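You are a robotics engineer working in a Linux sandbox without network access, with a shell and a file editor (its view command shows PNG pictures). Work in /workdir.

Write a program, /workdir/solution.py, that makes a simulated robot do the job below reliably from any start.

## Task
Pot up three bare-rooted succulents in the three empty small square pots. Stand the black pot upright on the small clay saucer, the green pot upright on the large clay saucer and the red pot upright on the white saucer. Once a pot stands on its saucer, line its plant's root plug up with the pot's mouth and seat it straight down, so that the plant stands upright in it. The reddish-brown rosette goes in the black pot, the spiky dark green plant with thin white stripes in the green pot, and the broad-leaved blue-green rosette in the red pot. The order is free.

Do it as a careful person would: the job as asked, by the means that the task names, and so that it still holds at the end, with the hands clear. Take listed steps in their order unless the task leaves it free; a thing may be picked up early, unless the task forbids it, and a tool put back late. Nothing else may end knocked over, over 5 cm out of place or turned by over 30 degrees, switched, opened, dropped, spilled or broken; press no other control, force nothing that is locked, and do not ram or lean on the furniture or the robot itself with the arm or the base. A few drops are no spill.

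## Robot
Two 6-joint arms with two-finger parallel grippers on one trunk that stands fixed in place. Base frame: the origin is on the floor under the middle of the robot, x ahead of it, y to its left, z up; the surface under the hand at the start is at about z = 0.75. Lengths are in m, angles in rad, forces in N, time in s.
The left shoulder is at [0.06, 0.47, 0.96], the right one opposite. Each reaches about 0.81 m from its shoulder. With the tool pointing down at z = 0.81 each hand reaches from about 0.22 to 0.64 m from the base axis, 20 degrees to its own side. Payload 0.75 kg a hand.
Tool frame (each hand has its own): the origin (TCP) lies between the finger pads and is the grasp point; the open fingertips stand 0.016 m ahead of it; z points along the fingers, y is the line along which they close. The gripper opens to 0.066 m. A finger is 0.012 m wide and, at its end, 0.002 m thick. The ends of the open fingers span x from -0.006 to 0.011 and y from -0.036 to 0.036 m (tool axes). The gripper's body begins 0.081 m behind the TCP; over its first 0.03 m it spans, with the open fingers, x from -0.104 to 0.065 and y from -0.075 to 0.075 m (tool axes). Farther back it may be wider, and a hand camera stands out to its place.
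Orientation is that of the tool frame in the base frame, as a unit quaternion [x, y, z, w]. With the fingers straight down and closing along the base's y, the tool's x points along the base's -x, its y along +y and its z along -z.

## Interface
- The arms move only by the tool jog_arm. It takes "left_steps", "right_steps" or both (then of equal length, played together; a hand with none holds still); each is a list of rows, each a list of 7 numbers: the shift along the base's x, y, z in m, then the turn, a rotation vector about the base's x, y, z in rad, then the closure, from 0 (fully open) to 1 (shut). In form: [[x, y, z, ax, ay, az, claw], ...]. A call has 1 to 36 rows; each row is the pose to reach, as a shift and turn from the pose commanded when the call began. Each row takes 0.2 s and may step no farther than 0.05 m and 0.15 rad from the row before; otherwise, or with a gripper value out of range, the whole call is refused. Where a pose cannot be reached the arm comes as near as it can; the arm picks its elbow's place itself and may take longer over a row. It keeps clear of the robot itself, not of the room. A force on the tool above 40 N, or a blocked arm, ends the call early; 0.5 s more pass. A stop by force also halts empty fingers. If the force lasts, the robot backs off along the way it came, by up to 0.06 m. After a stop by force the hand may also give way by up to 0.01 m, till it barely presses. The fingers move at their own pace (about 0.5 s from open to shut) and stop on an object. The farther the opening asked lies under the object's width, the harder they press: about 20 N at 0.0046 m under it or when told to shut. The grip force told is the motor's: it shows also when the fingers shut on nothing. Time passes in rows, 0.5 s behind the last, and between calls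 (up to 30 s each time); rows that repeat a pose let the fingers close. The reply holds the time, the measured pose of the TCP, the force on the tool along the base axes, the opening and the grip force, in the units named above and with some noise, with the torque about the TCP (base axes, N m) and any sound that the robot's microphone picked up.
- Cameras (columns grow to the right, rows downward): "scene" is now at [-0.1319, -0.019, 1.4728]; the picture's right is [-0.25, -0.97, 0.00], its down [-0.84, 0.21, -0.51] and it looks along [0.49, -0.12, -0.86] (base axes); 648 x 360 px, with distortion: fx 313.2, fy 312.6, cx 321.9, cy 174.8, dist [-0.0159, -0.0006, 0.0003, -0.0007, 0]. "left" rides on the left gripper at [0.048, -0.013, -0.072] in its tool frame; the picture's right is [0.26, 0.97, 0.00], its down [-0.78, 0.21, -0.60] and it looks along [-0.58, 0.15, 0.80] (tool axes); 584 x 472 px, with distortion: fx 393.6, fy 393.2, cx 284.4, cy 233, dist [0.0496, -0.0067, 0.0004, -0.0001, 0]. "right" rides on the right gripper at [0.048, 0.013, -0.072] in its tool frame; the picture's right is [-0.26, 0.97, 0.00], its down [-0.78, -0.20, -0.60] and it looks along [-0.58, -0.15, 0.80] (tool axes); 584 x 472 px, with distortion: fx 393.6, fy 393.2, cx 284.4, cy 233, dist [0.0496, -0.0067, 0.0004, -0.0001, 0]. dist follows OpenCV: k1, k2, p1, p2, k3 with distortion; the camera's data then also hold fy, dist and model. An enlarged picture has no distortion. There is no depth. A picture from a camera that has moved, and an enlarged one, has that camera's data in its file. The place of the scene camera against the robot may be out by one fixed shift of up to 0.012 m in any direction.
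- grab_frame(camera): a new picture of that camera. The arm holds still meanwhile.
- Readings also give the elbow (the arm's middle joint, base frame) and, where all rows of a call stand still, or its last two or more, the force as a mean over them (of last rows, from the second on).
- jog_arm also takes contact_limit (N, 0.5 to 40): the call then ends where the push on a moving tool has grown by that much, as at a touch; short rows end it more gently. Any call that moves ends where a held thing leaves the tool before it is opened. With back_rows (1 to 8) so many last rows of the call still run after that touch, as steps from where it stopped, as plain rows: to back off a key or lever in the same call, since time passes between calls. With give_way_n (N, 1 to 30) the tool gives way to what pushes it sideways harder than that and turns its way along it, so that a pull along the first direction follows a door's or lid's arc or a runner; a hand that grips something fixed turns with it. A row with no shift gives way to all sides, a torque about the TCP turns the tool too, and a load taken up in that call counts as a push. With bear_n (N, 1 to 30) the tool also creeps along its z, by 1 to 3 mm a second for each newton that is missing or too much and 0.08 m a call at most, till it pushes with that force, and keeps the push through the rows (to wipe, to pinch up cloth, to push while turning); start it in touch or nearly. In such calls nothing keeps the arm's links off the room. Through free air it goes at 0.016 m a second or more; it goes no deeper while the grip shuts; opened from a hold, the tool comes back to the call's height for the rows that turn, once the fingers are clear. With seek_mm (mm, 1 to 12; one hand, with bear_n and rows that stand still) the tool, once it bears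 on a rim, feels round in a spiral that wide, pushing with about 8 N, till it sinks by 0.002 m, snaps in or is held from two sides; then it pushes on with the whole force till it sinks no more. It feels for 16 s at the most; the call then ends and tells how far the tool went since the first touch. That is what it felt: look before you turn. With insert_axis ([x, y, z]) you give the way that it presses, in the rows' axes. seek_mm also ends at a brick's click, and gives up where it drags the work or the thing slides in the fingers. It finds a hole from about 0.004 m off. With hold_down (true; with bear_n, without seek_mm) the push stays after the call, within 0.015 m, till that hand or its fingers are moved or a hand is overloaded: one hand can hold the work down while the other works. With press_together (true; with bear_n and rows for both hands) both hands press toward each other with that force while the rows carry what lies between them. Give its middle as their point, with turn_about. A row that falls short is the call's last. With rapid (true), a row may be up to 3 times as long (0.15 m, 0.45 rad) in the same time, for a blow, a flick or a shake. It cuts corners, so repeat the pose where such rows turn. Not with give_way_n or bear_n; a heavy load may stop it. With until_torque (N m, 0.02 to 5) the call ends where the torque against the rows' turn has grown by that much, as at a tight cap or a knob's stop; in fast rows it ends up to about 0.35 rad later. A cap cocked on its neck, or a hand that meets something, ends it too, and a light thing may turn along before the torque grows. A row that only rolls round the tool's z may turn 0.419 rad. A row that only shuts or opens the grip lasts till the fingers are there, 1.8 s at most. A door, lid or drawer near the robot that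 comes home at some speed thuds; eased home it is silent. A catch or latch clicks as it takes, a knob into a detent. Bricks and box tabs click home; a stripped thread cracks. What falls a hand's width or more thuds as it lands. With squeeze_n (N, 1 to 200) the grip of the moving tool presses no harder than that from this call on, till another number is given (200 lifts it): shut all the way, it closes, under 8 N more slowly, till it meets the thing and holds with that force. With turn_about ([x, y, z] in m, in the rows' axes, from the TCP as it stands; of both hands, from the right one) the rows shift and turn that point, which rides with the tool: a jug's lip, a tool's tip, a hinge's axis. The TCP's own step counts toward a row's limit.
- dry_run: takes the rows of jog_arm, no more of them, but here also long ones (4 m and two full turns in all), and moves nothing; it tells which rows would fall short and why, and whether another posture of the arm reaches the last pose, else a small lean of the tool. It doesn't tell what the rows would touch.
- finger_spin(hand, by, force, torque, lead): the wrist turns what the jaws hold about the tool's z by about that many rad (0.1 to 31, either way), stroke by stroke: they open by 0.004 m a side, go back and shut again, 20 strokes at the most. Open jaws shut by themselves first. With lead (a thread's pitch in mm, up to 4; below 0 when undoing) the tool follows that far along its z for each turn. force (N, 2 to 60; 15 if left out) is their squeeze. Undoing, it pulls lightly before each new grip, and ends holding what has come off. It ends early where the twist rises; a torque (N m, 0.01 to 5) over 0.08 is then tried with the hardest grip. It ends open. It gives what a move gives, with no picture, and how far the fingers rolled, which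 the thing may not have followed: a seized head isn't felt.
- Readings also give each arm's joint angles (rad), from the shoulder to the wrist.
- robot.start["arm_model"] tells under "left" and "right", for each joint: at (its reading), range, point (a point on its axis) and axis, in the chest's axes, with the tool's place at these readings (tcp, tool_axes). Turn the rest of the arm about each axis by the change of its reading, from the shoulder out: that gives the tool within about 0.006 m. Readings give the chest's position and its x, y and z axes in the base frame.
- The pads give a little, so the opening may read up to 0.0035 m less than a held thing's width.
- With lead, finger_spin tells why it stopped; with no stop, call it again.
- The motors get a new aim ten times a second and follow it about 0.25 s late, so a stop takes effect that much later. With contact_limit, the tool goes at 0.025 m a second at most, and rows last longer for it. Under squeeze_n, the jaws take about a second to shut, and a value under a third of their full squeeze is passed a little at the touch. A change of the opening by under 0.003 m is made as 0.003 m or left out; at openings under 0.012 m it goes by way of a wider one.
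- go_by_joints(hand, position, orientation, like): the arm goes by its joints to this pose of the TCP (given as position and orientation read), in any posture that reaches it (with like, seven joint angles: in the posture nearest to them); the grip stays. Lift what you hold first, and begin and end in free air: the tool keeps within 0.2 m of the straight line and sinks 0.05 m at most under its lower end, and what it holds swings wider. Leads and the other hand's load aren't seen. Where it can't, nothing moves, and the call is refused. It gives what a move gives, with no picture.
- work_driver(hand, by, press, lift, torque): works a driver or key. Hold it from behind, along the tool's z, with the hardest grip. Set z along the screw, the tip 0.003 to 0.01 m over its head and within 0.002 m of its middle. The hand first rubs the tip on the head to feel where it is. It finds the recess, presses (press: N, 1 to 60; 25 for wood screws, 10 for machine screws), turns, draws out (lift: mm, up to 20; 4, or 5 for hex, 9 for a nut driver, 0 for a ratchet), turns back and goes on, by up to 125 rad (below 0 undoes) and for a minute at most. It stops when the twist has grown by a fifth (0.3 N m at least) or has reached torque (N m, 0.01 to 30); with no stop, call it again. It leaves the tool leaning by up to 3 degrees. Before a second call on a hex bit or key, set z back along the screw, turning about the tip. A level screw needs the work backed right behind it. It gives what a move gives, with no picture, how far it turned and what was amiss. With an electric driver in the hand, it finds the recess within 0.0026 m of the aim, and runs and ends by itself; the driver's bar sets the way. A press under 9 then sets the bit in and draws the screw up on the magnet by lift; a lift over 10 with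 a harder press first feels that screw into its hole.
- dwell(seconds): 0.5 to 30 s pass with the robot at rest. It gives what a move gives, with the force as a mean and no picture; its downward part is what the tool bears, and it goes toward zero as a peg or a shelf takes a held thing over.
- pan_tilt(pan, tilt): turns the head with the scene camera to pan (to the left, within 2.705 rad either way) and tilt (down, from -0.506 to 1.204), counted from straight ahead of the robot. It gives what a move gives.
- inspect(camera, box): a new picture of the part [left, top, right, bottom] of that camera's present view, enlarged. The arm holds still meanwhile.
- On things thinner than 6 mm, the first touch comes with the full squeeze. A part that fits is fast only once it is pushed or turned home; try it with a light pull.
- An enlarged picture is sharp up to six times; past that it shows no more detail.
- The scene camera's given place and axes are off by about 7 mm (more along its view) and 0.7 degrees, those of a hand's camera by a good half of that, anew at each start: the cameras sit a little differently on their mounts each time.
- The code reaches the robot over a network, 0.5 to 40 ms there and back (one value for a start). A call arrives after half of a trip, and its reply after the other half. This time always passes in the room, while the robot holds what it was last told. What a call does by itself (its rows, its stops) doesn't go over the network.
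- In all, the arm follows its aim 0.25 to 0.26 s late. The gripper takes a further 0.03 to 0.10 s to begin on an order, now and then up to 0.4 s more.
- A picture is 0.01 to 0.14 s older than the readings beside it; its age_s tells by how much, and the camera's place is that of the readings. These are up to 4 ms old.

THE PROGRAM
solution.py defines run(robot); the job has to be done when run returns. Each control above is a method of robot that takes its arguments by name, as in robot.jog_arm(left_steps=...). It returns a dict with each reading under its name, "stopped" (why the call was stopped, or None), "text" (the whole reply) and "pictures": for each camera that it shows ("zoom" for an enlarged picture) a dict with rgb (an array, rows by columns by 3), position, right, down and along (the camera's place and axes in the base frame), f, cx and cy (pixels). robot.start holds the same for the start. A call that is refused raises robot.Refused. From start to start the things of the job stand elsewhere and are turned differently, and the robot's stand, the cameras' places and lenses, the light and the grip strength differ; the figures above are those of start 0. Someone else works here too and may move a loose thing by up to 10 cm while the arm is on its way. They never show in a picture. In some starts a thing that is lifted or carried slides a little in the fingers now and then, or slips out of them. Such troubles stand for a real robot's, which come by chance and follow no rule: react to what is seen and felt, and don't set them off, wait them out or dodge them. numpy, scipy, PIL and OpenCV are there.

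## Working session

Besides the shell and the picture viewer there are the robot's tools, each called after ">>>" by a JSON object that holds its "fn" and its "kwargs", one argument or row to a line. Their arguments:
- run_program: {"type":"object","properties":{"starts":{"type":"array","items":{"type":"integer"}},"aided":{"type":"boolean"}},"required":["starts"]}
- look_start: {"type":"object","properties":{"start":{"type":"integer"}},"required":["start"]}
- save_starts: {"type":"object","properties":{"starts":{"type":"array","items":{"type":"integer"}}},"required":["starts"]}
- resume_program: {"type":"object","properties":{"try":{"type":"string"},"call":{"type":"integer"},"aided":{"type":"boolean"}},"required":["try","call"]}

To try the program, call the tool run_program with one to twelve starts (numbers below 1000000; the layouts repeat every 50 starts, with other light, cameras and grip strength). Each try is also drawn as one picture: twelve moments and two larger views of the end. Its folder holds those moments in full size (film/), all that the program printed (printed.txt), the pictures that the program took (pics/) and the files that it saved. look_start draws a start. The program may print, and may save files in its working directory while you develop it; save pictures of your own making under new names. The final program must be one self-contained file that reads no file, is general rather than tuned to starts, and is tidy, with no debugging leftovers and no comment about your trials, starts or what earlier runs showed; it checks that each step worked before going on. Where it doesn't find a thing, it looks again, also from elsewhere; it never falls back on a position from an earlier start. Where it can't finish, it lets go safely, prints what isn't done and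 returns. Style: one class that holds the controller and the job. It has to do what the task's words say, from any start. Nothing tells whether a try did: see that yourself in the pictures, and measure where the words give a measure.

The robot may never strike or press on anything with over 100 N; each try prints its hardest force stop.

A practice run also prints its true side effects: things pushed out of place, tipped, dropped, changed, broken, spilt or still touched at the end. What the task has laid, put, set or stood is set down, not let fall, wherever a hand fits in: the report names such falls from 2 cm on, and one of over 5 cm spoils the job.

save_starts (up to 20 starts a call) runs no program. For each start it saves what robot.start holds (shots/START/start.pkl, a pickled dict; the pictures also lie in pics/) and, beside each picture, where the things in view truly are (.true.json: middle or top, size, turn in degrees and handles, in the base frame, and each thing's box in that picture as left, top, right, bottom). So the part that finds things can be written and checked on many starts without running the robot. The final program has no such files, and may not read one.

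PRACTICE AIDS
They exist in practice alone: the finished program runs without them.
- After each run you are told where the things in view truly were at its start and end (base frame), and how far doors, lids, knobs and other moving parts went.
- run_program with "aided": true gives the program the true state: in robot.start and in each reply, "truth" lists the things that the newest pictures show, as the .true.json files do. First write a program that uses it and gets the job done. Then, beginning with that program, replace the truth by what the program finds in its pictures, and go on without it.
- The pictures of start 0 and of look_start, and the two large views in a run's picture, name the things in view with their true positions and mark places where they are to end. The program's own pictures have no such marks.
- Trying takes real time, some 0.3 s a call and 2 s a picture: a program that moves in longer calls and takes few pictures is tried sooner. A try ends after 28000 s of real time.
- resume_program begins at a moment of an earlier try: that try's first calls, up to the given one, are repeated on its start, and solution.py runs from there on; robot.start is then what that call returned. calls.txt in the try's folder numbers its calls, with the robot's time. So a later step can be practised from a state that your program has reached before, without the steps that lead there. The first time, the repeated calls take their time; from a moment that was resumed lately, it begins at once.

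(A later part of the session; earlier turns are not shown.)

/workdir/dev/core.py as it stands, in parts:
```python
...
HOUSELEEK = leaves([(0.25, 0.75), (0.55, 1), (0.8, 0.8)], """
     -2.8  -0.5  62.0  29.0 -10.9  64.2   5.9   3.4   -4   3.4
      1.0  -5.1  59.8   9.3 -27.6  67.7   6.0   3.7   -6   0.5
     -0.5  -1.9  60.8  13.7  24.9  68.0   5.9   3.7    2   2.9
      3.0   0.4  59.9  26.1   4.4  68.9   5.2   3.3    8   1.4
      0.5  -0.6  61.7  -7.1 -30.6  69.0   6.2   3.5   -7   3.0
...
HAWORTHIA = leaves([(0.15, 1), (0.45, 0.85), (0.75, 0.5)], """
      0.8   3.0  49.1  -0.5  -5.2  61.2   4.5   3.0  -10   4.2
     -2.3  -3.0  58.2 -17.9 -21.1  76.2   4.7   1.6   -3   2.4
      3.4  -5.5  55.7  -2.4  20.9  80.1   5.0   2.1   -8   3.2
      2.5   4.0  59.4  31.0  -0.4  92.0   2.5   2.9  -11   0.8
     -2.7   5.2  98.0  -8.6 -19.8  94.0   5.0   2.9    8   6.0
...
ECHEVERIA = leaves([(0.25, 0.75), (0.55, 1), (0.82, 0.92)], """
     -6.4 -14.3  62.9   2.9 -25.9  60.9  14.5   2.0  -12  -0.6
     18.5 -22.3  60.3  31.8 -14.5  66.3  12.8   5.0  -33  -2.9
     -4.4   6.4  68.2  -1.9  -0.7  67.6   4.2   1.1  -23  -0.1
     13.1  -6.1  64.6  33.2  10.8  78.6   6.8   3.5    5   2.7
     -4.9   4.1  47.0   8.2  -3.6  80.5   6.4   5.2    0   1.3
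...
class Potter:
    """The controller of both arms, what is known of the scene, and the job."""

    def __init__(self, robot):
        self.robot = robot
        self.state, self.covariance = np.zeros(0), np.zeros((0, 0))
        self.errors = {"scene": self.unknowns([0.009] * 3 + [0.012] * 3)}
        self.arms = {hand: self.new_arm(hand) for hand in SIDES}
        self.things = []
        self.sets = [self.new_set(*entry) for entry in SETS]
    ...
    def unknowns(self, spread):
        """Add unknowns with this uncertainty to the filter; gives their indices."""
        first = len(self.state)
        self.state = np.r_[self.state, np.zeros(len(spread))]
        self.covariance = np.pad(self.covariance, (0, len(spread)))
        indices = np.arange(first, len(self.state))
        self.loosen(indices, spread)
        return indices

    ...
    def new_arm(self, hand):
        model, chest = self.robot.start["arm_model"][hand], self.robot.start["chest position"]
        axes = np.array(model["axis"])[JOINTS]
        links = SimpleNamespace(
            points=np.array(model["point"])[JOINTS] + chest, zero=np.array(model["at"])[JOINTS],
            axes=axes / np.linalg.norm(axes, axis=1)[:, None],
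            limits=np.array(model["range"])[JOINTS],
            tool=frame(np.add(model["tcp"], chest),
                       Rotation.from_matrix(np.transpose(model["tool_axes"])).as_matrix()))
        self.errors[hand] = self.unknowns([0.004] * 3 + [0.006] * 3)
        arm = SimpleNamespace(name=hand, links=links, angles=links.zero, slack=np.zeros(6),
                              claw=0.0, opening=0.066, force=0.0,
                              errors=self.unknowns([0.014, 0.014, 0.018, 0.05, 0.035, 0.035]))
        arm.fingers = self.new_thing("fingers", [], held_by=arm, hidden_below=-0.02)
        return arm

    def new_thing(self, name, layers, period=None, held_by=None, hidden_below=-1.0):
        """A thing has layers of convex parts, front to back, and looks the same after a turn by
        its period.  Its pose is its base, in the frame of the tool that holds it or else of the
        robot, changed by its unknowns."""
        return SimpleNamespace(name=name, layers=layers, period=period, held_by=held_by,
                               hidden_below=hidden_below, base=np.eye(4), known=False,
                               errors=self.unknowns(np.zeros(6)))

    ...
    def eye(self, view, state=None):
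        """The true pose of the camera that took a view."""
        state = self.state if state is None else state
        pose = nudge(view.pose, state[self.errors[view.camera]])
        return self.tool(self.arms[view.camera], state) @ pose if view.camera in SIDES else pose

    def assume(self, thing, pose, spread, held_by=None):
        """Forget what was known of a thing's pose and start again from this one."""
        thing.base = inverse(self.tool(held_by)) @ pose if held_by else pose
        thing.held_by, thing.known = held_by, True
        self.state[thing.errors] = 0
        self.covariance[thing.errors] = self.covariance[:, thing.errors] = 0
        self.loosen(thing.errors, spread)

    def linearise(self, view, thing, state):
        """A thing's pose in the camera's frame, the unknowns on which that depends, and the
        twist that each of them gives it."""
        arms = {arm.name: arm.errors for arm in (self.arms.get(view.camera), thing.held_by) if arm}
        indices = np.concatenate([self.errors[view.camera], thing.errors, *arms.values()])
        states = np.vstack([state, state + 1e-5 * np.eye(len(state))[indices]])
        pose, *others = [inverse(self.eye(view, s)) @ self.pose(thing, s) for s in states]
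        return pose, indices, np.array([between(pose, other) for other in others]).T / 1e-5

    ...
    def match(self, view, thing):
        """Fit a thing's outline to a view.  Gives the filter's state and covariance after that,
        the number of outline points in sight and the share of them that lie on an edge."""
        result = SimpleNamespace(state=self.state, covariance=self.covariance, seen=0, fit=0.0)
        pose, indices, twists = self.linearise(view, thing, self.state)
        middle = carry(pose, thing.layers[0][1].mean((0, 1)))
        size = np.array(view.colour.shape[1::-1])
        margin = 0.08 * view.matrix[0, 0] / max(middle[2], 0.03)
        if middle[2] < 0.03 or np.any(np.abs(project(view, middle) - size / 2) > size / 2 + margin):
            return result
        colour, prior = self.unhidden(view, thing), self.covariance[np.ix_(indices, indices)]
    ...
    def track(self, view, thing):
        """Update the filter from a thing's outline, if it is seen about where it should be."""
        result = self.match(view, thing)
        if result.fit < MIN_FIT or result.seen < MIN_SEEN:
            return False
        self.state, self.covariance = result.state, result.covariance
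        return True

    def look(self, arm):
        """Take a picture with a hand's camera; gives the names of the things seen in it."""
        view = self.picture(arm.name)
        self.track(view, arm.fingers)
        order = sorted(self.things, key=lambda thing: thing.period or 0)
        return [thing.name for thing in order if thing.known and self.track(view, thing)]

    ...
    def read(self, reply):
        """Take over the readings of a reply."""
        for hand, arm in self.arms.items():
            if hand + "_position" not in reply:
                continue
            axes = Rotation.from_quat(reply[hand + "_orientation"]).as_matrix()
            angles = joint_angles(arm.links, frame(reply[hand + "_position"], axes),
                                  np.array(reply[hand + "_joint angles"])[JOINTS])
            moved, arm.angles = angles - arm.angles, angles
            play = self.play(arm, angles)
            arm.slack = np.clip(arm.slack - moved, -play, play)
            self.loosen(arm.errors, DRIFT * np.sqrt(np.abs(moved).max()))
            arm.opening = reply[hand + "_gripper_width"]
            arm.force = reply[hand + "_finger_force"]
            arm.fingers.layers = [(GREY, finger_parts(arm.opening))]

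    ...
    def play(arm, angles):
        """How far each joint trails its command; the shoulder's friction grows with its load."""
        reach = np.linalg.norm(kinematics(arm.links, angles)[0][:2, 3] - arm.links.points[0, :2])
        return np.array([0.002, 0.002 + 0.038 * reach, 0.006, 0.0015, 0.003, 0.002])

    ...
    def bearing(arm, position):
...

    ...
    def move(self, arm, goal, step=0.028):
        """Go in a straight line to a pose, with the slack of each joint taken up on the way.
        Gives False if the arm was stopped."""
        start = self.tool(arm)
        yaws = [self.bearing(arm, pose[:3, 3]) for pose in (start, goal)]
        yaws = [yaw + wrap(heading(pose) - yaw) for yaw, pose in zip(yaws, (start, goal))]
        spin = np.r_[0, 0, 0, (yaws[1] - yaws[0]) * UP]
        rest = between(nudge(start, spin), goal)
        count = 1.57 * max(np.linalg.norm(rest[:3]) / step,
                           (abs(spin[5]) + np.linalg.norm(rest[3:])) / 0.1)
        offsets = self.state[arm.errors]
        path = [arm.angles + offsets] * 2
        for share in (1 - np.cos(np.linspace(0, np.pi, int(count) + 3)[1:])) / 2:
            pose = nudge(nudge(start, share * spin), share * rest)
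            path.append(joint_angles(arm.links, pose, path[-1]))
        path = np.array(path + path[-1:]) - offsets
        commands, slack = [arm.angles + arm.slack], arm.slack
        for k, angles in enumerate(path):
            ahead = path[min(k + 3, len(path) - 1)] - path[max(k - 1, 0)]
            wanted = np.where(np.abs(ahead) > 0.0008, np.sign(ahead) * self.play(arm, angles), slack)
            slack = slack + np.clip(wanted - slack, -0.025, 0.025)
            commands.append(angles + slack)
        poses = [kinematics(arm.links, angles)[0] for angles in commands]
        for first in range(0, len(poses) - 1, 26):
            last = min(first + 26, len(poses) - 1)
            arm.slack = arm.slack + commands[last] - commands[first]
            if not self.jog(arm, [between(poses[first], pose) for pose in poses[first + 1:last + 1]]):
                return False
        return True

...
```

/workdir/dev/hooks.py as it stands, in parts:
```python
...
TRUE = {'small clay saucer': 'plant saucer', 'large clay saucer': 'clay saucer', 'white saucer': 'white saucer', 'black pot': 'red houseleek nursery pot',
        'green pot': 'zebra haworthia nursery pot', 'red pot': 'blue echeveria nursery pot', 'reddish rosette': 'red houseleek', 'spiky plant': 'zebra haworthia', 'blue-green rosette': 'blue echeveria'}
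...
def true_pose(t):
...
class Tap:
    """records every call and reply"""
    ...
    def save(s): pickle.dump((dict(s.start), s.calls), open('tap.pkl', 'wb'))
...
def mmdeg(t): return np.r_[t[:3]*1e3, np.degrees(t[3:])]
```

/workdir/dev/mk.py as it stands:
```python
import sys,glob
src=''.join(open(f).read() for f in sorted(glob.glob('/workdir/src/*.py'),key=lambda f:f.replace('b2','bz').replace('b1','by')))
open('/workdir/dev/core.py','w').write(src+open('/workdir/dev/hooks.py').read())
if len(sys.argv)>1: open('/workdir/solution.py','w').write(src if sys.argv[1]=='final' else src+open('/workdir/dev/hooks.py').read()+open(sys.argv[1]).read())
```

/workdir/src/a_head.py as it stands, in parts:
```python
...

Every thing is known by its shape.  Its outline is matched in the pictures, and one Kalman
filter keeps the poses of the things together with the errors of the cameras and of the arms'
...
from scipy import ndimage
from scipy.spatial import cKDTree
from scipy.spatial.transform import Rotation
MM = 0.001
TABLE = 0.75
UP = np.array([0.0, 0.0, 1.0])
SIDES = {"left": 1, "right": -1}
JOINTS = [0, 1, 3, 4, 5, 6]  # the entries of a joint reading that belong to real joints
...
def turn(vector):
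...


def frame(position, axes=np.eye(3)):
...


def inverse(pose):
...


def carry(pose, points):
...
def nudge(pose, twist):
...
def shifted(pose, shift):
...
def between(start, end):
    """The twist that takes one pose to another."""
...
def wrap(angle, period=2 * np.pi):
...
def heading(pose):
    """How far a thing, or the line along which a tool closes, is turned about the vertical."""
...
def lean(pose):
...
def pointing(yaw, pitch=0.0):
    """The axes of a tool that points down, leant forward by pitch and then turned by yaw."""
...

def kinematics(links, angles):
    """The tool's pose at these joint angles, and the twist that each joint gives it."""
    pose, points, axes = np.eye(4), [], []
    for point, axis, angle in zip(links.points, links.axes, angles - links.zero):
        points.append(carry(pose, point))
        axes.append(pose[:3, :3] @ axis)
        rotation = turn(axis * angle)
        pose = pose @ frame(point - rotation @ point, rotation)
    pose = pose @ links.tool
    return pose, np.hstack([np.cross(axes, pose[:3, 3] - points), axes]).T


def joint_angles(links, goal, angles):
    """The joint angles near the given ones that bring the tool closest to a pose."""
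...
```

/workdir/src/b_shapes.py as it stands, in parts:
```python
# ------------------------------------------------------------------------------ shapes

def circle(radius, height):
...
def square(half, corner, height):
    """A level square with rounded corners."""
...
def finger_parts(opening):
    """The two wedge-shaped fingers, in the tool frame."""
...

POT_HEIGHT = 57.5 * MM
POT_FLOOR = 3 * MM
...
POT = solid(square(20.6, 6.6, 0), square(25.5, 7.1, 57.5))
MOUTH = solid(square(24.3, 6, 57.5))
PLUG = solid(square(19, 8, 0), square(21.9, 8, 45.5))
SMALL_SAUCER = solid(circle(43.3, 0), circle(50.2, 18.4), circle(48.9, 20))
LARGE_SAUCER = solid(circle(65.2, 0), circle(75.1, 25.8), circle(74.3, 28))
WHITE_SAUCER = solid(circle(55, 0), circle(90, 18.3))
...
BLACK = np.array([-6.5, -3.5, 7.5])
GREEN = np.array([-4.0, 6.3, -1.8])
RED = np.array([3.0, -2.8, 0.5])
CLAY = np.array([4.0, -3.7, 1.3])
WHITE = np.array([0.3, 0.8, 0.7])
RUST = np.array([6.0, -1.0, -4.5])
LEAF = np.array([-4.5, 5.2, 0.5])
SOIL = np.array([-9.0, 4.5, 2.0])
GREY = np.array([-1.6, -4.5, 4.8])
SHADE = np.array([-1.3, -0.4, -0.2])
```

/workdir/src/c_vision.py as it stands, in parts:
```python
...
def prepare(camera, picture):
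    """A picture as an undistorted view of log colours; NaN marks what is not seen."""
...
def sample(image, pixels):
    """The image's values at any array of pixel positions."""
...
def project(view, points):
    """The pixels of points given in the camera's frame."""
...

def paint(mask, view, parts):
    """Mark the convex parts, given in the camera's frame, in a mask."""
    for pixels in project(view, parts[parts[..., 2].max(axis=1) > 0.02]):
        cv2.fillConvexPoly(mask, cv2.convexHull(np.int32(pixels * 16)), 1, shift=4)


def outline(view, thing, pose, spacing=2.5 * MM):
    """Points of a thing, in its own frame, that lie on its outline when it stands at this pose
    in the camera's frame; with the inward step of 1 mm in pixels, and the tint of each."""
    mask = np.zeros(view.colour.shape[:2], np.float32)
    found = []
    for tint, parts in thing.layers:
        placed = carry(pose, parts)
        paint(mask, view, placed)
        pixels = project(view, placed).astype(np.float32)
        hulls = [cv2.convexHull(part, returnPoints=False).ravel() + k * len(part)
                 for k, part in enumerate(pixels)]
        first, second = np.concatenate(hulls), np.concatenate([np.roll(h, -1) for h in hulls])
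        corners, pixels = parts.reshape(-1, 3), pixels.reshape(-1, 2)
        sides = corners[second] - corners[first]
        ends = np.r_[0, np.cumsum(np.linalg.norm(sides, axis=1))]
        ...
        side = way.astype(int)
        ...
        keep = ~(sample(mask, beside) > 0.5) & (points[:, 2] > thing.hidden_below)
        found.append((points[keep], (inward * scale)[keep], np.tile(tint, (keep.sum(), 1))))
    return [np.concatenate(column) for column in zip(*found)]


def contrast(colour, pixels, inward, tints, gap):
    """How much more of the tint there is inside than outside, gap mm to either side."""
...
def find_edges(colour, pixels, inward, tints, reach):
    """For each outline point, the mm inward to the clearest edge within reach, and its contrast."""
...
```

```bash
cd /workdir && cp -r src src_v1 && python3 - <<'E'
s=open('src/a_head.py').read()
s=s.replace("from scipy.spatial import cKDTree","from scipy.spatial import ConvexHull")
s=s.replace('''def kinematics(links''','''def backed(pose, back, aside=0.0, under=0.0):
    """A tool's pose drawn back along its fingers, and shifted along its y and its x."""
    return pose @ frame([under, aside, -back])


def kinematics(links''')
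s=s.replace('''# ------------------------------------------------------------------------------ shapes
''','''def bearing(links, pose):
    """The direction from an arm's shoulder to a pose."""
    x, y = pose[:2, 3] - links.points[0, :2]
    return np.arctan2(y, x)


def line(links, start, goal, step):
    """The tool's poses along a straight line, eased at both ends.  The tool turns the way
    round that keeps the wrist off its stop."""
    yaws = [bearing(links, pose) + wrap(heading(pose) - bearing(links, pose))
            for pose in (start, goal)]
    spin = np.r_[0, 0, 0, (yaws[1] - yaws[0]) * UP]
    rest = between(nudge(start, spin), goal)
    count = max(np.linalg.norm(rest[:3]) / step, (abs(spin[5]) + np.linalg.norm(rest[3:])) / 0.1)
    shares = (1 - np.cos(np.linspace(0, np.pi, int(count * np.pi / 2) + 3)[1:])) / 2
    return [nudge(nudge(start, share * spin), share * rest) for share in shares]


def strain(links, goal):
    """How awkward a pose is for an arm; it grows fast towards the end of a joint's range."""
    angles = joint_angles(links, goal, links.zero)
    if np.abs(between(kinematics(links, angles)[0], goal)).max() > MM:
        return np.inf
    _, shoulder, elbow, twist, wrist, roll = wrap(angles)
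    margins = np.array([elbow - 0.8, 2.9 - elbow, shoulder + 1.7, 1.2 - shoulder, wrist - 0.2,
                        2.1 - wrist, 1.7 - abs(twist), 3.0 - abs(roll)])
    return np.inf if margins.min() < 0 else np.exp(-margins / 0.15).sum() + 0.02 * abs(roll)


# ------------------------------------------------------------------------------ shapes
''')
open('src/a_head.py','w').write(s)

s=open('src/b_shapes.py').read()
s=s.replace('''POT_HEIGHT =''','''def block(xs, ys, zs):
    return np.array(list(product(xs, ys, zs))) * MM


def gap(parts, points):
    """About the least distance of some points from convex parts; negative inside of one."""
    planes = [ConvexHull(part).equations for part in parts]
    return min((points @ plane[:, :3].T + plane[:, 3]).max(axis=1).min() for plane in planes)


def grips(*table):
    """Poses of the tool in a thing's frame, each with its cost.  A row gives the side (quarter
    turns), the tool's lean, and the fingertips' mm along the face and above the foot."""
    return [(frame([0, 0, 0], turn(side * np.pi / 2 * UP))
             @ backed(frame([along * MM, 0, height * MM], pointing(0, pitch)), FINGERTIP), cost)
            for side, pitch, along, height, cost in table]


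FINGERTIP = 16 * MM
PALM = np.array([block((-32, 32), (-75, 75), (-115, -81)),
                 block((-20, 20), (-63, 63), (-81, -55)),
                 block((32, 65), (-27, 27), (-95, -68)),
                 block((-104, -32), (-25, 25), (-130, -81)),
                 block((-35, 35), (-35, 35), (-230, -115))])
POT_HEIGHT =''')
open('src/b_shapes.py','w').write(s)
E
cat > src/b2_sets.py <<'E'
PITCHES = (0.05, 0.25, 0.45)
POT_GRIPS = grips(*[(side, pitch, 3 * pitch, 40, pitch) for side in range(4) for pitch in PITCHES])
HOUSELEEK_GRIPS = grips(*[(side, pitch, 0, 37, pitch) for side in range(4) for pitch in PITCHES])
HAWORTHIA_GRIPS = grips((1, 0.45, 0, 38, 0), (3, 0.45, 0, 38, 0))
ECHEVERIA_GRIPS = grips(*[(2, pitch, 0, 37, pitch) for pitch in PITCHES])
SETS = [
    (("small clay saucer", CLAY, SMALL_SAUCER, 8 * MM), ("black pot", BLACK),
     ("reddish rosette", RUST, HOUSELEEK, HOUSELEEK_GRIPS)),
    (("large clay saucer", CLAY, LARGE_SAUCER, 8 * MM), ("green pot", GREEN),
     ("spiky plant", LEAF, HAWORTHIA, HAWORTHIA_GRIPS)),
    (("white saucer", WHITE, WHITE_SAUCER, 4 * MM), ("red pot", RED),
     ("blue-green rosette", LEAF, ECHEVERIA, ECHEVERIA_GRIPS)),
]
AREA = np.stack(np.meshgrid(np.arange(0.18, 0.65, 0.004), np.arange(-0.6, 0.6, 0.004), [TABLE]), -1)[:, :, 0]
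JITTER = np.array([1, 1, 1, 2, 2, 2]) * 0.0004
DRIFT = np.array([0.003, 0.005, 0.005, 0.008, 0.008, 0.008])
MIN_FIT, SURE_FIT, MIN_SEEN = 0.45, 0.75, 20
SQUEEZE = 8


class Setback(Exception):
    """A step did not go as it should."""

E
cat > src/d_class.py <<'E'

class Potter:
    """The controller of both arms, what is known of the scene, and the job."""

    def __init__(self, robot):
        self.robot = robot
        self.state, self.covariance = np.zeros(0), np.zeros((0, 0))
        self.errors = {"scene": self.unknowns([0.009] * 3 + [0.012] * 3)}
        self.arms = {hand: self.new_arm(hand) for hand in SIDES}
        saucers, pots, plants = zip(*(self.new_set(*entry) for entry in SETS))
        self.things = saucers + pots + plants
        self.overview = None
        self.read(robot.start)

    def unknowns(self, spread):
        """Add unknowns with this uncertainty to the filter; gives their indices."""
        first = len(self.state)
        self.state = np.r_[self.state, np.zeros(len(spread))]
        self.covariance = np.pad(self.covariance, (0, len(spread)))
        indices = np.arange(first, len(self.state))
        self.loosen(indices, spread)
        return indices

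    def loosen(self, indices, spread):
        self.covariance[indices, indices] += np.square(spread)

    def new_arm(self, hand):
        model, chest = self.robot.start["arm_model"][hand], self.robot.start["chest position"]
        axes = np.array(model["axis"])[JOINTS]
        links = SimpleNamespace(
            points=np.array(model["point"])[JOINTS] + chest, zero=np.array(model["at"])[JOINTS],
            axes=axes / np.linalg.norm(axes, axis=1)[:, None],
            tool=frame(np.add(model["tcp"], chest),
                       Rotation.from_matrix(np.transpose(model["tool_axes"])).as_matrix()))
        self.errors[hand] = self.unknowns([0.004] * 3 + [0.006] * 3)
        arm = SimpleNamespace(name=hand, links=links, angles=links.zero, slack=np.zeros(6),
                              claw=0.0, opening=OPEN, load=None,
                              errors=self.unknowns([0.014, 0.014, 0.018, 0.05, 0.035, 0.035]))
        arm.fingers = self.new_thing("fingers", [(GREY, finger_parts(OPEN))],
                                     held_by=arm, hidden_below=-0.02)
        return arm

    def new_thing(self, name, layers, **more):
        """A thing has layers of convex parts, front to back, and looks the same after a turn by
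        its period.  Its pose is its base, in the frame of the tool that holds it or else of the
        robot, changed by its unknowns.  It belongs on the floor of its support."""
        points = np.vstack([parts.reshape(-1, 3) for _, parts in layers])
        thing = SimpleNamespace(
            name=name, layers=layers, tint=layers[0][0], middle=layers[0][1].mean(axis=(0, 1)),
            points=np.vstack([points, (points + np.roll(points, 1, axis=0)) / 2]),
            radius=np.hypot(*points[:, :2].T).max(), period=0, support=None, held_by=None,
            hidden_below=-1.0, base=np.eye(4), known=False, errors=self.unknowns(np.zeros(6)))
        vars(thing).update(more)
        return thing

    def new_set(self, saucer, pot, plant):
        saucer = self.new_thing(saucer[0], [saucer[1:3]], floor=saucer[3])
        pot = self.new_thing(pot[0], [(SHADE, MOUTH), (pot[1], POT)], tint=pot[1], floor=POT_FLOOR,
                             period=np.pi / 2, support=saucer, grips=POT_GRIPS, width=0.05)
        plant = self.new_thing(plant[0], [plant[1:3], (SOIL, PLUG)],
                               period=2 * np.pi, support=pot, grips=plant[3], width=0.044)
        return saucer, pot, plant

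    # ---------------------------------------------------------------------- what is known

    def tool(self, arm, state=None):
        state = self.state if state is None else state
        return kinematics(arm.links, arm.angles + state[arm.errors])[0]

    def pose(self, thing, state=None):
        state = self.state if state is None else state
        pose = nudge(thing.base, state[thing.errors])
        return self.tool(thing.held_by, state) @ pose if thing.held_by else pose

    def eye(self, view, state=None):
        """The true pose of the camera that took a view."""
        state = self.state if state is None else state
        pose = nudge(view.pose, state[self.errors[view.camera]])
        return self.tool(self.arms[view.camera], state) @ pose if view.camera in SIDES else pose

    def seat(self, thing):
        """Where a thing belongs, turned as its support is."""
        support = self.pose(thing.support)
        return frame(support[:3, 3] + thing.support.floor * UP, turn(heading(support) * UP))

    def in_place(self, thing):
        if not (thing.known and thing.support.known):
            return False
        offset = between(self.seat(thing), self.pose(thing))
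        return np.hypot(*offset[:2]) < 0.02

    def assume(self, thing, pose, spread, held_by=None):
        """Forget what was known of a thing's pose and start again from this one."""
        thing.base = inverse(self.tool(held_by)) @ pose if held_by else pose
        thing.held_by, thing.known = held_by, True
        self.state[thing.errors] = 0
        self.covariance[thing.errors] = self.covariance[:, thing.errors] = 0
        self.loosen(thing.errors, spread)
        potted = thing.support and thing.support.support and not held_by and self.in_place(thing)
        thing.hidden_below = POT_HEIGHT - POT_FLOOR if potted else -1.0

    def linearise(self, view, thing, state):
        """A thing's pose in the camera's frame, the unknowns on which that depends, and the
        twist that each of them gives it."""
        arms = {arm.name: arm.errors for arm in (self.arms.get(view.camera), thing.held_by) if arm}
        indices = np.concatenate([self.errors[view.camera], thing.errors, *arms.values()])
        states = np.vstack([state, state + 1e-5 * np.eye(len(state))[indices]])
        pose, *others = [inverse(self.eye(view, s)) @ self.pose(thing, s) for s in states]
        return pose, indices, np.array([between(pose, other) for other in others]).T / 1e-5

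    # ---------------------------------------------------------------------------- seeing

    def picture(self, camera, box=None):
        if box is None:
            reply = self.robot.grab_frame(camera=camera)
        else:
            reply = self.robot.inspect(camera=camera, box=[int(edge) for edge in box])
        view = prepare(camera, reply["pictures"][camera if box is None else "zoom"])
        if camera in SIDES:
            arm = self.arms[camera]
            view.pose = inverse(kinematics(arm.links, arm.angles)[0]) @ view.pose
            self.loosen(arm.errors, JITTER)
        return view

    def close_up(self, thing):
        """An enlarged view of the scene camera round the place where a thing should be."""
        view = self.overview
        middle = carry(inverse(self.eye(view)) @ self.pose(thing), thing.middle * 0.6)
        size = np.array(view.colour.shape[1::-1])
        half = size / size[1] * (thing.radius + 0.045) * view.matrix[0, 0] / middle[2]
        centre = np.clip(project(view, middle), half, size - half)
        return self.picture("scene", np.r_[centre - half, centre + half])

    def surroundings(self, view, thing):
        """The view as it bears on one thing: without what the hands and nearer things cover,
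        and with a backdrop that holds the tint of the saucers that lie behind it."""
        to_camera = inverse(self.eye(view))
        mask = np.zeros(view.colour.shape[:2], np.uint8)
        backdrop = np.zeros_like(view.colour)

        def distance(item):
            return np.linalg.norm(carry(to_camera @ self.pose(item), item.middle))

        for arm in self.arms.values():
            if thing is not arm.fingers:
                paint(mask, view, carry(to_camera @ self.tool(arm), finger_parts(arm.opening)))
            if arm.name != view.camera:
                paint(mask, view, carry(to_camera @ self.tool(arm), PALM))
        for other in self.things:
            if other is thing or not other.known:
                continue
            hides = other.held_by or other.support and distance(other) < distance(thing)
            for _, parts in other.layers:
                if parts[..., 2].max() > other.hidden_below:
                    parts = carry(to_camera @ self.pose(other), parts)
                    if hides:
                        paint(mask, view, parts)
                    else:
                        paint(backdrop, view, parts, other.tint * (other.support is None))
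        mask = cv2.dilate(mask, np.ones((9, 9) if view.camera in SIDES else (3, 3), np.uint8))
        colour = np.where(mask[..., None] > 0, np.float32(np.nan), view.colour)
        return SimpleNamespace(matrix=view.matrix, colour=colour, backdrop=backdrop)

    def match(self, view, thing):
        """Fit a thing's outline to a view.  Gives the filter's state and covariance after that,
        the number of outline points in sight and the share of them that lie on an edge."""
        result = SimpleNamespace(state=self.state, covariance=self.covariance, seen=0, fit=0.0)
        middle = carry(inverse(self.eye(view)) @ self.pose(thing), thing.middle)
        size = np.array(view.colour.shape[1::-1])
        margin = thing.radius * view.matrix[0, 0] / max(middle[2], 0.03)
        if middle[2] < 0.03 or np.any(np.abs(project(view, middle) - size / 2) > size / 2 + margin):
            return result
        pose, indices, twists = self.linearise(view, thing, self.state)
        scene, prior = self.surroundings(view, thing), self.covariance[np.ix_(indices, indices)]
        start, angle = search(scene, thing, pose, twists @ prior @ twists.T)
        state = self.state.copy()
        state[thing.errors[3:]] += angle * thing.base[:3, 2]
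        for reach in (5, 3.5, 2.5, 2):
            pose, indices, twists = self.linearise(view, thing, state)
            start = pose if reach < 5 else start
            points, inward, tints = outline(scene, thing, start)
            pixels = project(view, carry(start, points))
            offsets, strength = find_edges(scene.colour, pixels, inward, tints, reach)
            result.seen, good = int(np.isfinite(strength).sum()), strength > 0.15
            if good.sum() < 12:
                return result
            edges, inward = (pixels + offsets[:, None] * inward)[good], inward[good]
            points, normals = points[good], inward / np.sum(inward ** 2, axis=1)[:, None]

            def misses(at):
                return np.sum((project(view, carry(at, points)) - edges) * normals, axis=1)

            miss = misses(pose)
            slopes = np.array([misses(nudge(pose, twist)) - miss for twist in 1e-5 * np.eye(6)])
            slopes = slopes.T / 1e-5 @ twists
            miss -= slopes @ (state - self.state)[indices]
            trust = np.minimum(strength[good] / 0.6, 1) / (0.8 + 0.8 / np.sum(inward ** 2, axis=1))
            left = offsets[good]
            for _ in range(4):
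                weights = trust / (1 + (2 * left / reach) ** 2) ** 2
                information = slopes.T @ (slopes * weights[:, None])
                gain = self.covariance[:, indices] @ np.linalg.inv(
                    np.eye(len(indices)) + information @ prior)
                change = -gain @ slopes.T @ (weights * miss)
                left = miss + slopes @ change[indices]
            state = self.state + change
        covariance = self.covariance - gain @ information @ self.covariance[indices]
        result.state, result.covariance = state, (covariance + covariance.T) / 2
        result.fit = np.sum(np.minimum(strength[good] / 0.4, 1) * (np.abs(left) < 1)) / result.seen
        return result

    def track(self, view, thing):
        """Update the filter from a thing's outline, if it is seen about where it should be."""
        result = self.match(view, thing)
        if result.fit < MIN_FIT or result.seen < MIN_SEEN:
            return False
        self.state, self.covariance = result.state, result.covariance
        return True

    def look(self, arm):
        """Take a picture with a hand's camera; gives the names of the things seen in it."""
        view = self.picture(arm.name)
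        self.track(view, arm.fingers)
        return [thing.name for thing in self.things if thing.known and self.track(view, thing)]

    # --------------------------------------------------------------------------- finding

    def spots(self, view, thing):
        """Free places on the table where a view shows a patch of a thing's tint, clearest first."""
        pixels = project(view, carry(inverse(self.eye(view)), AREA + thing.middle[2] * UP))
        tint = sample(view.colour, pixels) @ thing.tint
        if np.isnan(tint).all():
            return []
        tint = np.nan_to_num(tint - np.nanmedian(tint)).clip(0, 1.5)
        size = thing.radius / 0.004
        score = ndimage.gaussian_filter(tint, size / 2) - ndimage.gaussian_filter(tint, size * 1.2)
        peaks = (score == ndimage.maximum_filter(score, 9)) & (score > 0.05)
        taken = [self.pose(other)[:3, 3] for other in self.things
                 if other.known and other is not thing]
        return [spot for spot in AREA[peaks][np.argsort(-score[peaks])]
                if all(np.hypot(*(spot - place)[:2]) > 0.035 for place in taken)][:5]

    def find(self, view, thing):
        """Find a thing where it was, where it belongs, or wherever a view shows its tint."""
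        guesses = [(frame(spot), [0.01, 0.01, 0.0003, 0.002, 0.002, thing.period])
                   for spot in self.spots(view, thing)]
        if thing.support and thing.support.known and thing.support.known:
            guesses.insert(0, (self.seat(thing), [0.005, 0.005, 0.003, 0.03, 0.03, thing.period]))
        tries = []
        for pose, spread in guesses:
            self.assume(thing, pose, spread)
            detail = self.close_up(thing) if view.camera == "scene" else view
            result = self.match(detail, thing)
            tries.append((result.fit * (result.seen >= MIN_SEEN), pose, spread, detail))
            if tries[-1][0] > SURE_FIT:
                break
        if tries:
            _, pose, spread, detail = max(tries, key=lambda entry: entry[0])
            self.assume(thing, pose, spread)
        thing.known = bool(tries) and self.track(detail, thing)
        return thing.known

    def survey(self):
        for arm in self.arms.values():
            self.park(arm)
        self.read(self.robot.pan_tilt(pan=0.0, tilt=0.93))
        self.overview = self.picture("scene")
        for thing in self.things:
            self.find(self.overview, thing)

    # ---------------------------------------------------------------------------- moving

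    def read(self, reply):
        """Take over the readings of a reply."""
        for hand, arm in self.arms.items():
            axes = Rotation.from_quat(reply[hand + "_orientation"]).as_matrix()
            angles = joint_angles(arm.links, frame(reply[hand + "_position"], axes),
                                  np.array(reply[hand + "_joint angles"])[JOINTS])
            moved, arm.angles = angles - arm.angles, angles
            play = self.play(arm, angles)
            arm.slack = np.clip(arm.slack - moved, -play, play)
            self.loosen(arm.errors, DRIFT * np.sqrt(np.abs(moved).max()))
            arm.opening = reply[hand + "_gripper_width"]
            arm.fingers.layers = [(GREY, finger_parts(arm.opening))]

    @staticmethod
    def play(arm, angles):
        """How far each joint trails its command; the shoulder's friction grows with its load."""
        reach = np.linalg.norm(kinematics(arm.links, angles)[0][:2, 3] - arm.links.points[0, :2])
        return np.array([0.002, 0.002 + 0.038 * reach, 0.006, 0.0015, 0.003, 0.002])

    def jog(self, arm, rows, **options):
        steps = [[*map(float, row), arm.claw] for row in rows]
        reply = self.robot.jog_arm(**{arm.name + "_steps": steps}, **options)
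        self.read(reply)
        if reply["stopped"]:
            arm.slack = np.zeros(6)
            raise Setback(f"the {arm.name} arm was stopped: {reply['stopped']}")

    def move(self, arm, goal, step=0.028):
        """Go in a straight line to a pose, with the slack of each joint taken up on the way."""
        offsets = self.state[arm.errors]
        path = [arm.angles + offsets] * 2
        for pose in line(arm.links, self.tool(arm), goal, step):
            path.append(joint_angles(arm.links, pose, path[-1]))
        path = np.array(path + path[-1:]) - offsets
        commands, slack = [arm.angles + arm.slack], arm.slack
        for k, angles in enumerate(path):
            ahead = path[min(k + 3, len(path) - 1)] - path[max(k - 1, 0)]
            wanted = np.where(np.abs(ahead) > 0.0008, np.sign(ahead) * self.play(arm, angles), slack)
            slack = slack + np.clip(wanted - slack, -0.025, 0.025)
            commands.append(angles + slack)
        poses = [kinematics(arm.links, angles)[0] for angles in commands]
        for first in range(0, len(poses) - 1, 26):
            last = min(first + 26, len(poses) - 1)
            arm.slack = arm.slack + commands[last] - commands[first]
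            self.jog(arm, [between(poses[first], pose) for pose in poses[first + 1:last + 1]])

    def settle(self, arm, goal, tolerance=1.2 * MM):
        """Go slowly to a pose and correct what is left."""
        for _ in range(4):
            self.move(arm, goal, 0.012)
            if np.linalg.norm(between(self.tool(arm), goal)[:3]) < tolerance:
                break

    def room(self, poses, load=None, but=()):
        """The least distance from the things of a gripper at these poses, with a load (points in
        the tool's frame) if any."""
        points = [carry(self.pose(thing), thing.points) for thing in self.things
                  if thing.known and not thing.held_by and thing.name not in but]
        if not points:
            return np.inf
        parts = [*finger_parts(OPEN), *PALM] + ([] if load is None else [load])
        return gap(parts, np.vstack([carry(inverse(pose), np.vstack(points)) for pose in poses]))

    def travel(self, arm, goal):
        """Go up, across and down to a pose, no higher than it takes to clear the things."""
        start = self.tool(arm)
        load = arm.load and carry(inverse(start) @ self.pose(arm.load), arm.load.points)
        for height in np.arange(min(start[2, 3], goal[2, 3]), TABLE + 0.3, 0.01):
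            ends = [shifted(pose, UP * max(height - pose[2, 3], 0)) for pose in (start, goal)]
            if self.room(line(arm.links, *ends, 0.03), load) > 0.015:
                break
        for pose in (*ends, goal):
            if np.abs(between(self.tool(arm), pose)).max() > 0.008:
                self.move(arm, pose)

    def park(self, arm):
        side = SIDES[arm.name]
        goal = frame([0.33, 0.44 * side, 1.03], pointing(-0.1 * side))
        if np.abs(between(self.tool(arm), goal)).max() > 0.1:
            self.travel(arm, goal)

    def grip(self, arm, claw):
        arm.claw = claw
        self.jog(arm, np.zeros((8 if claw else 4, 6)), squeeze_n=SQUEEZE)

    # --------------------------------------------------------------------------- the job

    def plan(self, thing):
        """The best way to take a thing to its seat: the arm, the grip, and the turn at the seat."""
        plans = [SimpleNamespace(cost=np.inf)]
        but = (thing.name, thing.support.name)
        for arm, (grip, cost) in product(self.arms.values(), thing.grips):
            pick, seat = self.pose(thing) @ grip, self.seat(thing)
            spin = bearing(arm.links, seat) - heading(seat @ grip)
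            if thing.support.period:
                spin -= wrap(spin, thing.support.period)
            place = seat @ frame([0, 0, 0], turn(spin * UP)) @ grip
            poses = [pick, backed(pick, 0.11, under=0.03), place, shifted(place, 0.09 * UP)]
            cost = cost + sum(strain(arm.links, pose) for pose in poses)
            if cost < np.inf:
                room = self.room([pick, backed(pick, 0.03), backed(pick, 0.06), place], but=but)
                plans.append(SimpleNamespace(cost=cost + 3 * np.exp(-room / 0.006), arm=arm,
                                             thing=thing, grip=grip, spin=spin))
        return min(plans, key=lambda plan: plan.cost)

    def pick(self, plan):
        arm, thing = plan.arm, plan.thing
        clear = thing.points[:, 2].max() - plan.grip[2, 3] + FINGERTIP + 0.012
        self.travel(arm, backed(self.pose(thing) @ plan.grip, clear + 0.04, under=0.03))
        for back in (clear, clear / 2 if clear > 0.05 else None, 0):
            if back is None:
                continue
            self.loosen(thing.errors, [MM, MM, 0, 0, 0, 0.02])
            if thing.name not in self.look(arm):
                raise Setback(f"the {thing.name} is not where it was")
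            self.settle(arm, backed(self.pose(thing) @ plan.grip, back))
        self.loosen(thing.errors, [MM, MM, 0, 0.02, 0.02, 0.02])
        self.look(arm)
        self.grip(arm, 1.0)
        if abs(arm.opening - thing.width) > 0.006:
            raise Setback(f"the fingers did not close on the {thing.name}")
        self.assume(thing, self.pose(thing), [0.0015, 0.002, 0.001, 0.03, 0.03, 0.03], arm)
        arm.load = thing
        self.move(arm, shifted(self.tool(arm), 0.02 * UP), 0.012)
        self.look(arm)

    def place(self, plan):
        arm, thing = plan.arm, plan.thing

        def goal(height):
            seat = shifted(self.seat(thing), height * UP) @ frame([0, 0, 0], turn(plan.spin * UP))
            return seat @ inverse(self.pose(thing)) @ self.tool(arm)

        rim = thing.support.points[:, 2].max() - thing.support.floor
        for aside in (0.06, -0.06):
            self.travel(arm, backed(goal(rim + 0.025), 0, aside=aside))
            self.loosen(thing.errors, [MM, MM, MM, 0.02, 0.02, 0.02])
            self.look(arm)
        self.settle(arm, goal(rim + 0.012))
        self.look(arm)
        view = self.close_up(thing.support)
        for item in (thing.support.support, thing.support, thing):
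            if item:
                self.track(view, item)
        self.settle(arm, goal(rim + 0.006))
        if thing.support.support:
            tips = carry(goal(0), finger_parts(arm.opening))[..., 2].min()
            end = self.seat(thing)[2, 3] + rim + MM - tips
        else:
            end = -MM
        self.move(arm, goal(end + 0.006), 0.008)
        self.move(arm, goal(end), 0.008)
        self.grip(arm, 0.0)
        arm.load = None
        pose = self.pose(thing)
        self.assume(thing, frame([*pose[:2, 3], self.seat(thing)[2, 3]], turn(heading(pose) * UP)),
                    [0.002, 0.002, 0.002, 0.02, 0.02, 0.05])
        self.move(arm, backed(self.tool(arm), thing.points[:, 2].max() - 0.02), 0.012)
        self.look(arm)

    def work(self):
        self.survey()
        for _ in range(12):
            ready = [thing for thing in self.things[3:] if thing.known and thing.support.known
                     and not self.in_place(thing)
                     and (not thing.support.support or self.in_place(thing.support))]
            if not ready:
                break
            plan = min(map(self.plan, ready), key=lambda plan: plan.cost)
            if plan.cost == np.inf:
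                break
            for arm in self.arms.values():
                if arm is not plan.arm:
                    self.park(arm)
            try:
                self.pick(plan)
                self.place(plan)
            except Setback as setback:
                print(setback)
                self.grip(plan.arm, 0.0)
                plan.arm.load = None
                self.move(plan.arm, backed(self.tool(plan.arm), 0.08))
                self.survey()
        self.survey()


def run(robot):
    Potter(robot).work()
E
python3 - <<'E'
s=open('/workdir/src/c_vision.py').read()
s=s.replace('''def paint(mask, view, parts):
    """Mark the convex parts, given in the camera's frame, in a mask."""
    for pixels in project(view, parts[parts[..., 2].max(axis=1) > 0.02]):
        cv2.fillConvexPoly(mask, cv2.convexHull(np.int32(pixels * 16)), 1, shift=4)
''','''def paint(image, view, parts, value=1):
    """Fill the convex parts, given in the camera's frame, in an image."""
    for pixels in project(view, parts[parts[..., 2].max(axis=1) > 0.02]):
        cv2.fillConvexPoly(image, cv2.convexHull(np.int32(pixels * 16)), value, shift=4)
''')
s=s.replace('''        found.append((points[keep], (inward * scale)[keep], np.tile(tint, (keep.sum(), 1))))
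''','''        behind = np.nan_to_num(sample(view.backdrop, beside)) * bool(thing.support or thing.held_by)
        tints = np.where(behind.any(axis=1)[:, None] & (tint is not SHADE), -behind, tint)
        found.append((points[keep], (inward * scale)[keep], tints[keep]))
''')
s=s.rstrip()+'''


def search(view, thing, pose, spread):
    """Slide a thing across the view and turn it, as far as its pose is uncertain, to where its
    outline fits best.  The pose and its covariance are in the camera's frame.  Gives the best
    pose and by how much that is turned."""
    across = np.linalg.svd(pose[None, :3, 3])[2][1:]
    variances, axes = np.linalg.eigh(across @ spread[:3, :3] @ across.T)
    sigma = np.sqrt(variances + (1.5 * MM) ** 2)
    step = max(1.5 * MM, sigma.max() / 7)
    grid = np.array(list(product(*(np.arange(-n, n + 1) * step for n in 3 * sigma // step))))
    grid = grid[np.sum((grid / sigma) ** 2, axis=1) < 9]
    shifts, doubt = grid @ axes.T @ across, np.sum((grid / sigma) ** 2, axis=1)
    axis = pose[:3, 2]
    span = min(2.5 * np.sqrt(axis @ spread[3:, 3:] @ axis), thing.period / 2)
    best = (-np.inf, pose, 0.0)
    for angle in np.arange(-(span // 0.15), span // 0.15 + 1) * 0.15:
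        turned = nudge(pose, np.r_[0, 0, 0, axis * angle])
        points, inward, tints = outline(view, thing, turned, 4 * MM)
        pixels = project(view, carry(turned, points) + shifts[:, None])
        values = contrast(view.colour, pixels, inward, tints, 0.7 * step / MM).clip(-0.5, 1)
        scores = np.nansum(values, axis=1) / (np.isfinite(values).sum(axis=1) + 15) - 0.015 * doubt
        if scores.max() > best[0]:
            best = scores.max(), shifted(turned, shifts[scores.argmax()]), angle
    return best[1:]

'''
open('/workdir/src/c_vision.py','w').write(s)
s=open('/workdir/src/b_shapes.py').read()
s=s.replace("FINGERTIP = 16 * MM\n","OPEN = 66 * MM\nFINGERTIP = 16 * MM\n")
open('/workdir/src/b_shapes.py','w').write(s)
E
cat >> dev/hooks.py <<'E'


class Spy(Potter):
    """logs the estimate against the truth, and draws what was matched"""
    def __init__(s, robot):
        s.log = open('log.txt', 'w'); s.shots = {}; s.notes = []; Potter.__init__(s, robot)
    def say(s, *a): print(len(s.robot.calls), *a, file=s.log, flush=True)
    def err(s, t, state=None):
        tr = s.robot.truth.get(TRUE.get(t.name))
        if not tr: return ''
        T = true_pose(tr); P = s.pose(t, state); e = P[:3, 3] - T[:3, 3]
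        return '[%.1f %.1f %.1f|%.0f|t%.0f/%d]' % (*(e*1e3), np.degrees(wrap(heading(P)-heading(T), t.period)) if t.period else 0, np.degrees(lean(P)), tr['tilt'])
    def picture(s, camera, box=None):
        v = Potter.picture(s, camera, box); v.call = len(s.robot.calls)
        v.im = np.uint8(255*((np.exp(np.nan_to_num(v.colour[..., ::-1], nan=3))-12).clip(0, 255)/255)**.7).copy(); v.n = 0; return v
    def match(s, v, t):
        r = Potter.match(s, v, t)
        if r.seen:
            s.say('   ', v.camera, v.call, t.name, r.seen, '%.2f' % r.fit, s.err(t, r.state))
            T = inverse(s.eye(v, r.state)) @ s.pose(t, r.state); sc = s.surroundings(v, t); pts = outline(sc, t, T)[0]; c = (0, 255, 255) if r.fit >= MIN_FIT else (255, 0, 255)
            for u in project(v, carry(T, pts)): cv2.circle(v.im, tuple(np.int32(u.clip(-999, 9999)*16)), 12, c, -1, cv2.LINE_AA, 4)
            v.n += 1; cv2.putText(v.im, '%d %s %d %.2f' % (v.call, t.name, r.seen, r.fit), (4, 14*v.n), 0, .45, c); cv2.imwrite('v%03d.jpg' % v.call, v.im)
        return r
    def move(s, arm, goal, step=0.028):
        d = between(s.tool(arm), goal)
        try: Potter.move(s, arm, goal, step)
        finally: s.say('  move', arm.name, mmdeg(d)[:3], 'err', mmdeg(between(goal, s.tool(arm))), 'w %.1f' % (arm.opening*1e3))
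    def grip(s, arm, claw):
        Potter.grip(s, arm, claw); s.say('GRIP', claw, '%.1f' % (arm.opening*1e3))
    def tell(s, tag, p):
        s.say(tag, p.thing.name, p.arm.name, 'cost %.2f' % p.cost, 'side %.0f pitch %.2f' % (heading(p.grip)/np.pi*2 % 4, np.pi-lean(p.grip)), 'rel yaw %.0f' % np.degrees(wrap(heading(s.pose(p.thing) @ p.grip)-bearing(p.arm.links, s.pose(p.thing)))), s.robot.truth.get(TRUE[p.thing.name]))
    def pick(s, p): s.tell('PICK', p); Potter.pick(s, p)
    def place(s, p): s.tell('PLACE', p); Potter.place(s, p); s.tell('PLACED', p)
    def survey(s, *a):
        s.say('SURVEY'); Potter.survey(s, *a); s.say('FOUND', *[t.name + (s.err(t) if t.known else ' MISSING') for t in s.things])
E
cat > dev/x3.py <<'E'
def run(robot):
    robot = Tap(robot); p = Spy(robot)
    try: p.survey()
    finally: robot.save()
E
python3 dev/mk.py dev/x3.py && python3 -c "
import sys; sys.path.insert(0,'dev'); from core import *; print(POT_GRIPS[2][0]*1000)"
```

```text
[[-900.4    0.   435.    -5.6]
 [   0.  1000.     0.     0. ]
 [-435.     0.  -900.4   54.4]
 [   0.     0.     0.  1000. ]]
```

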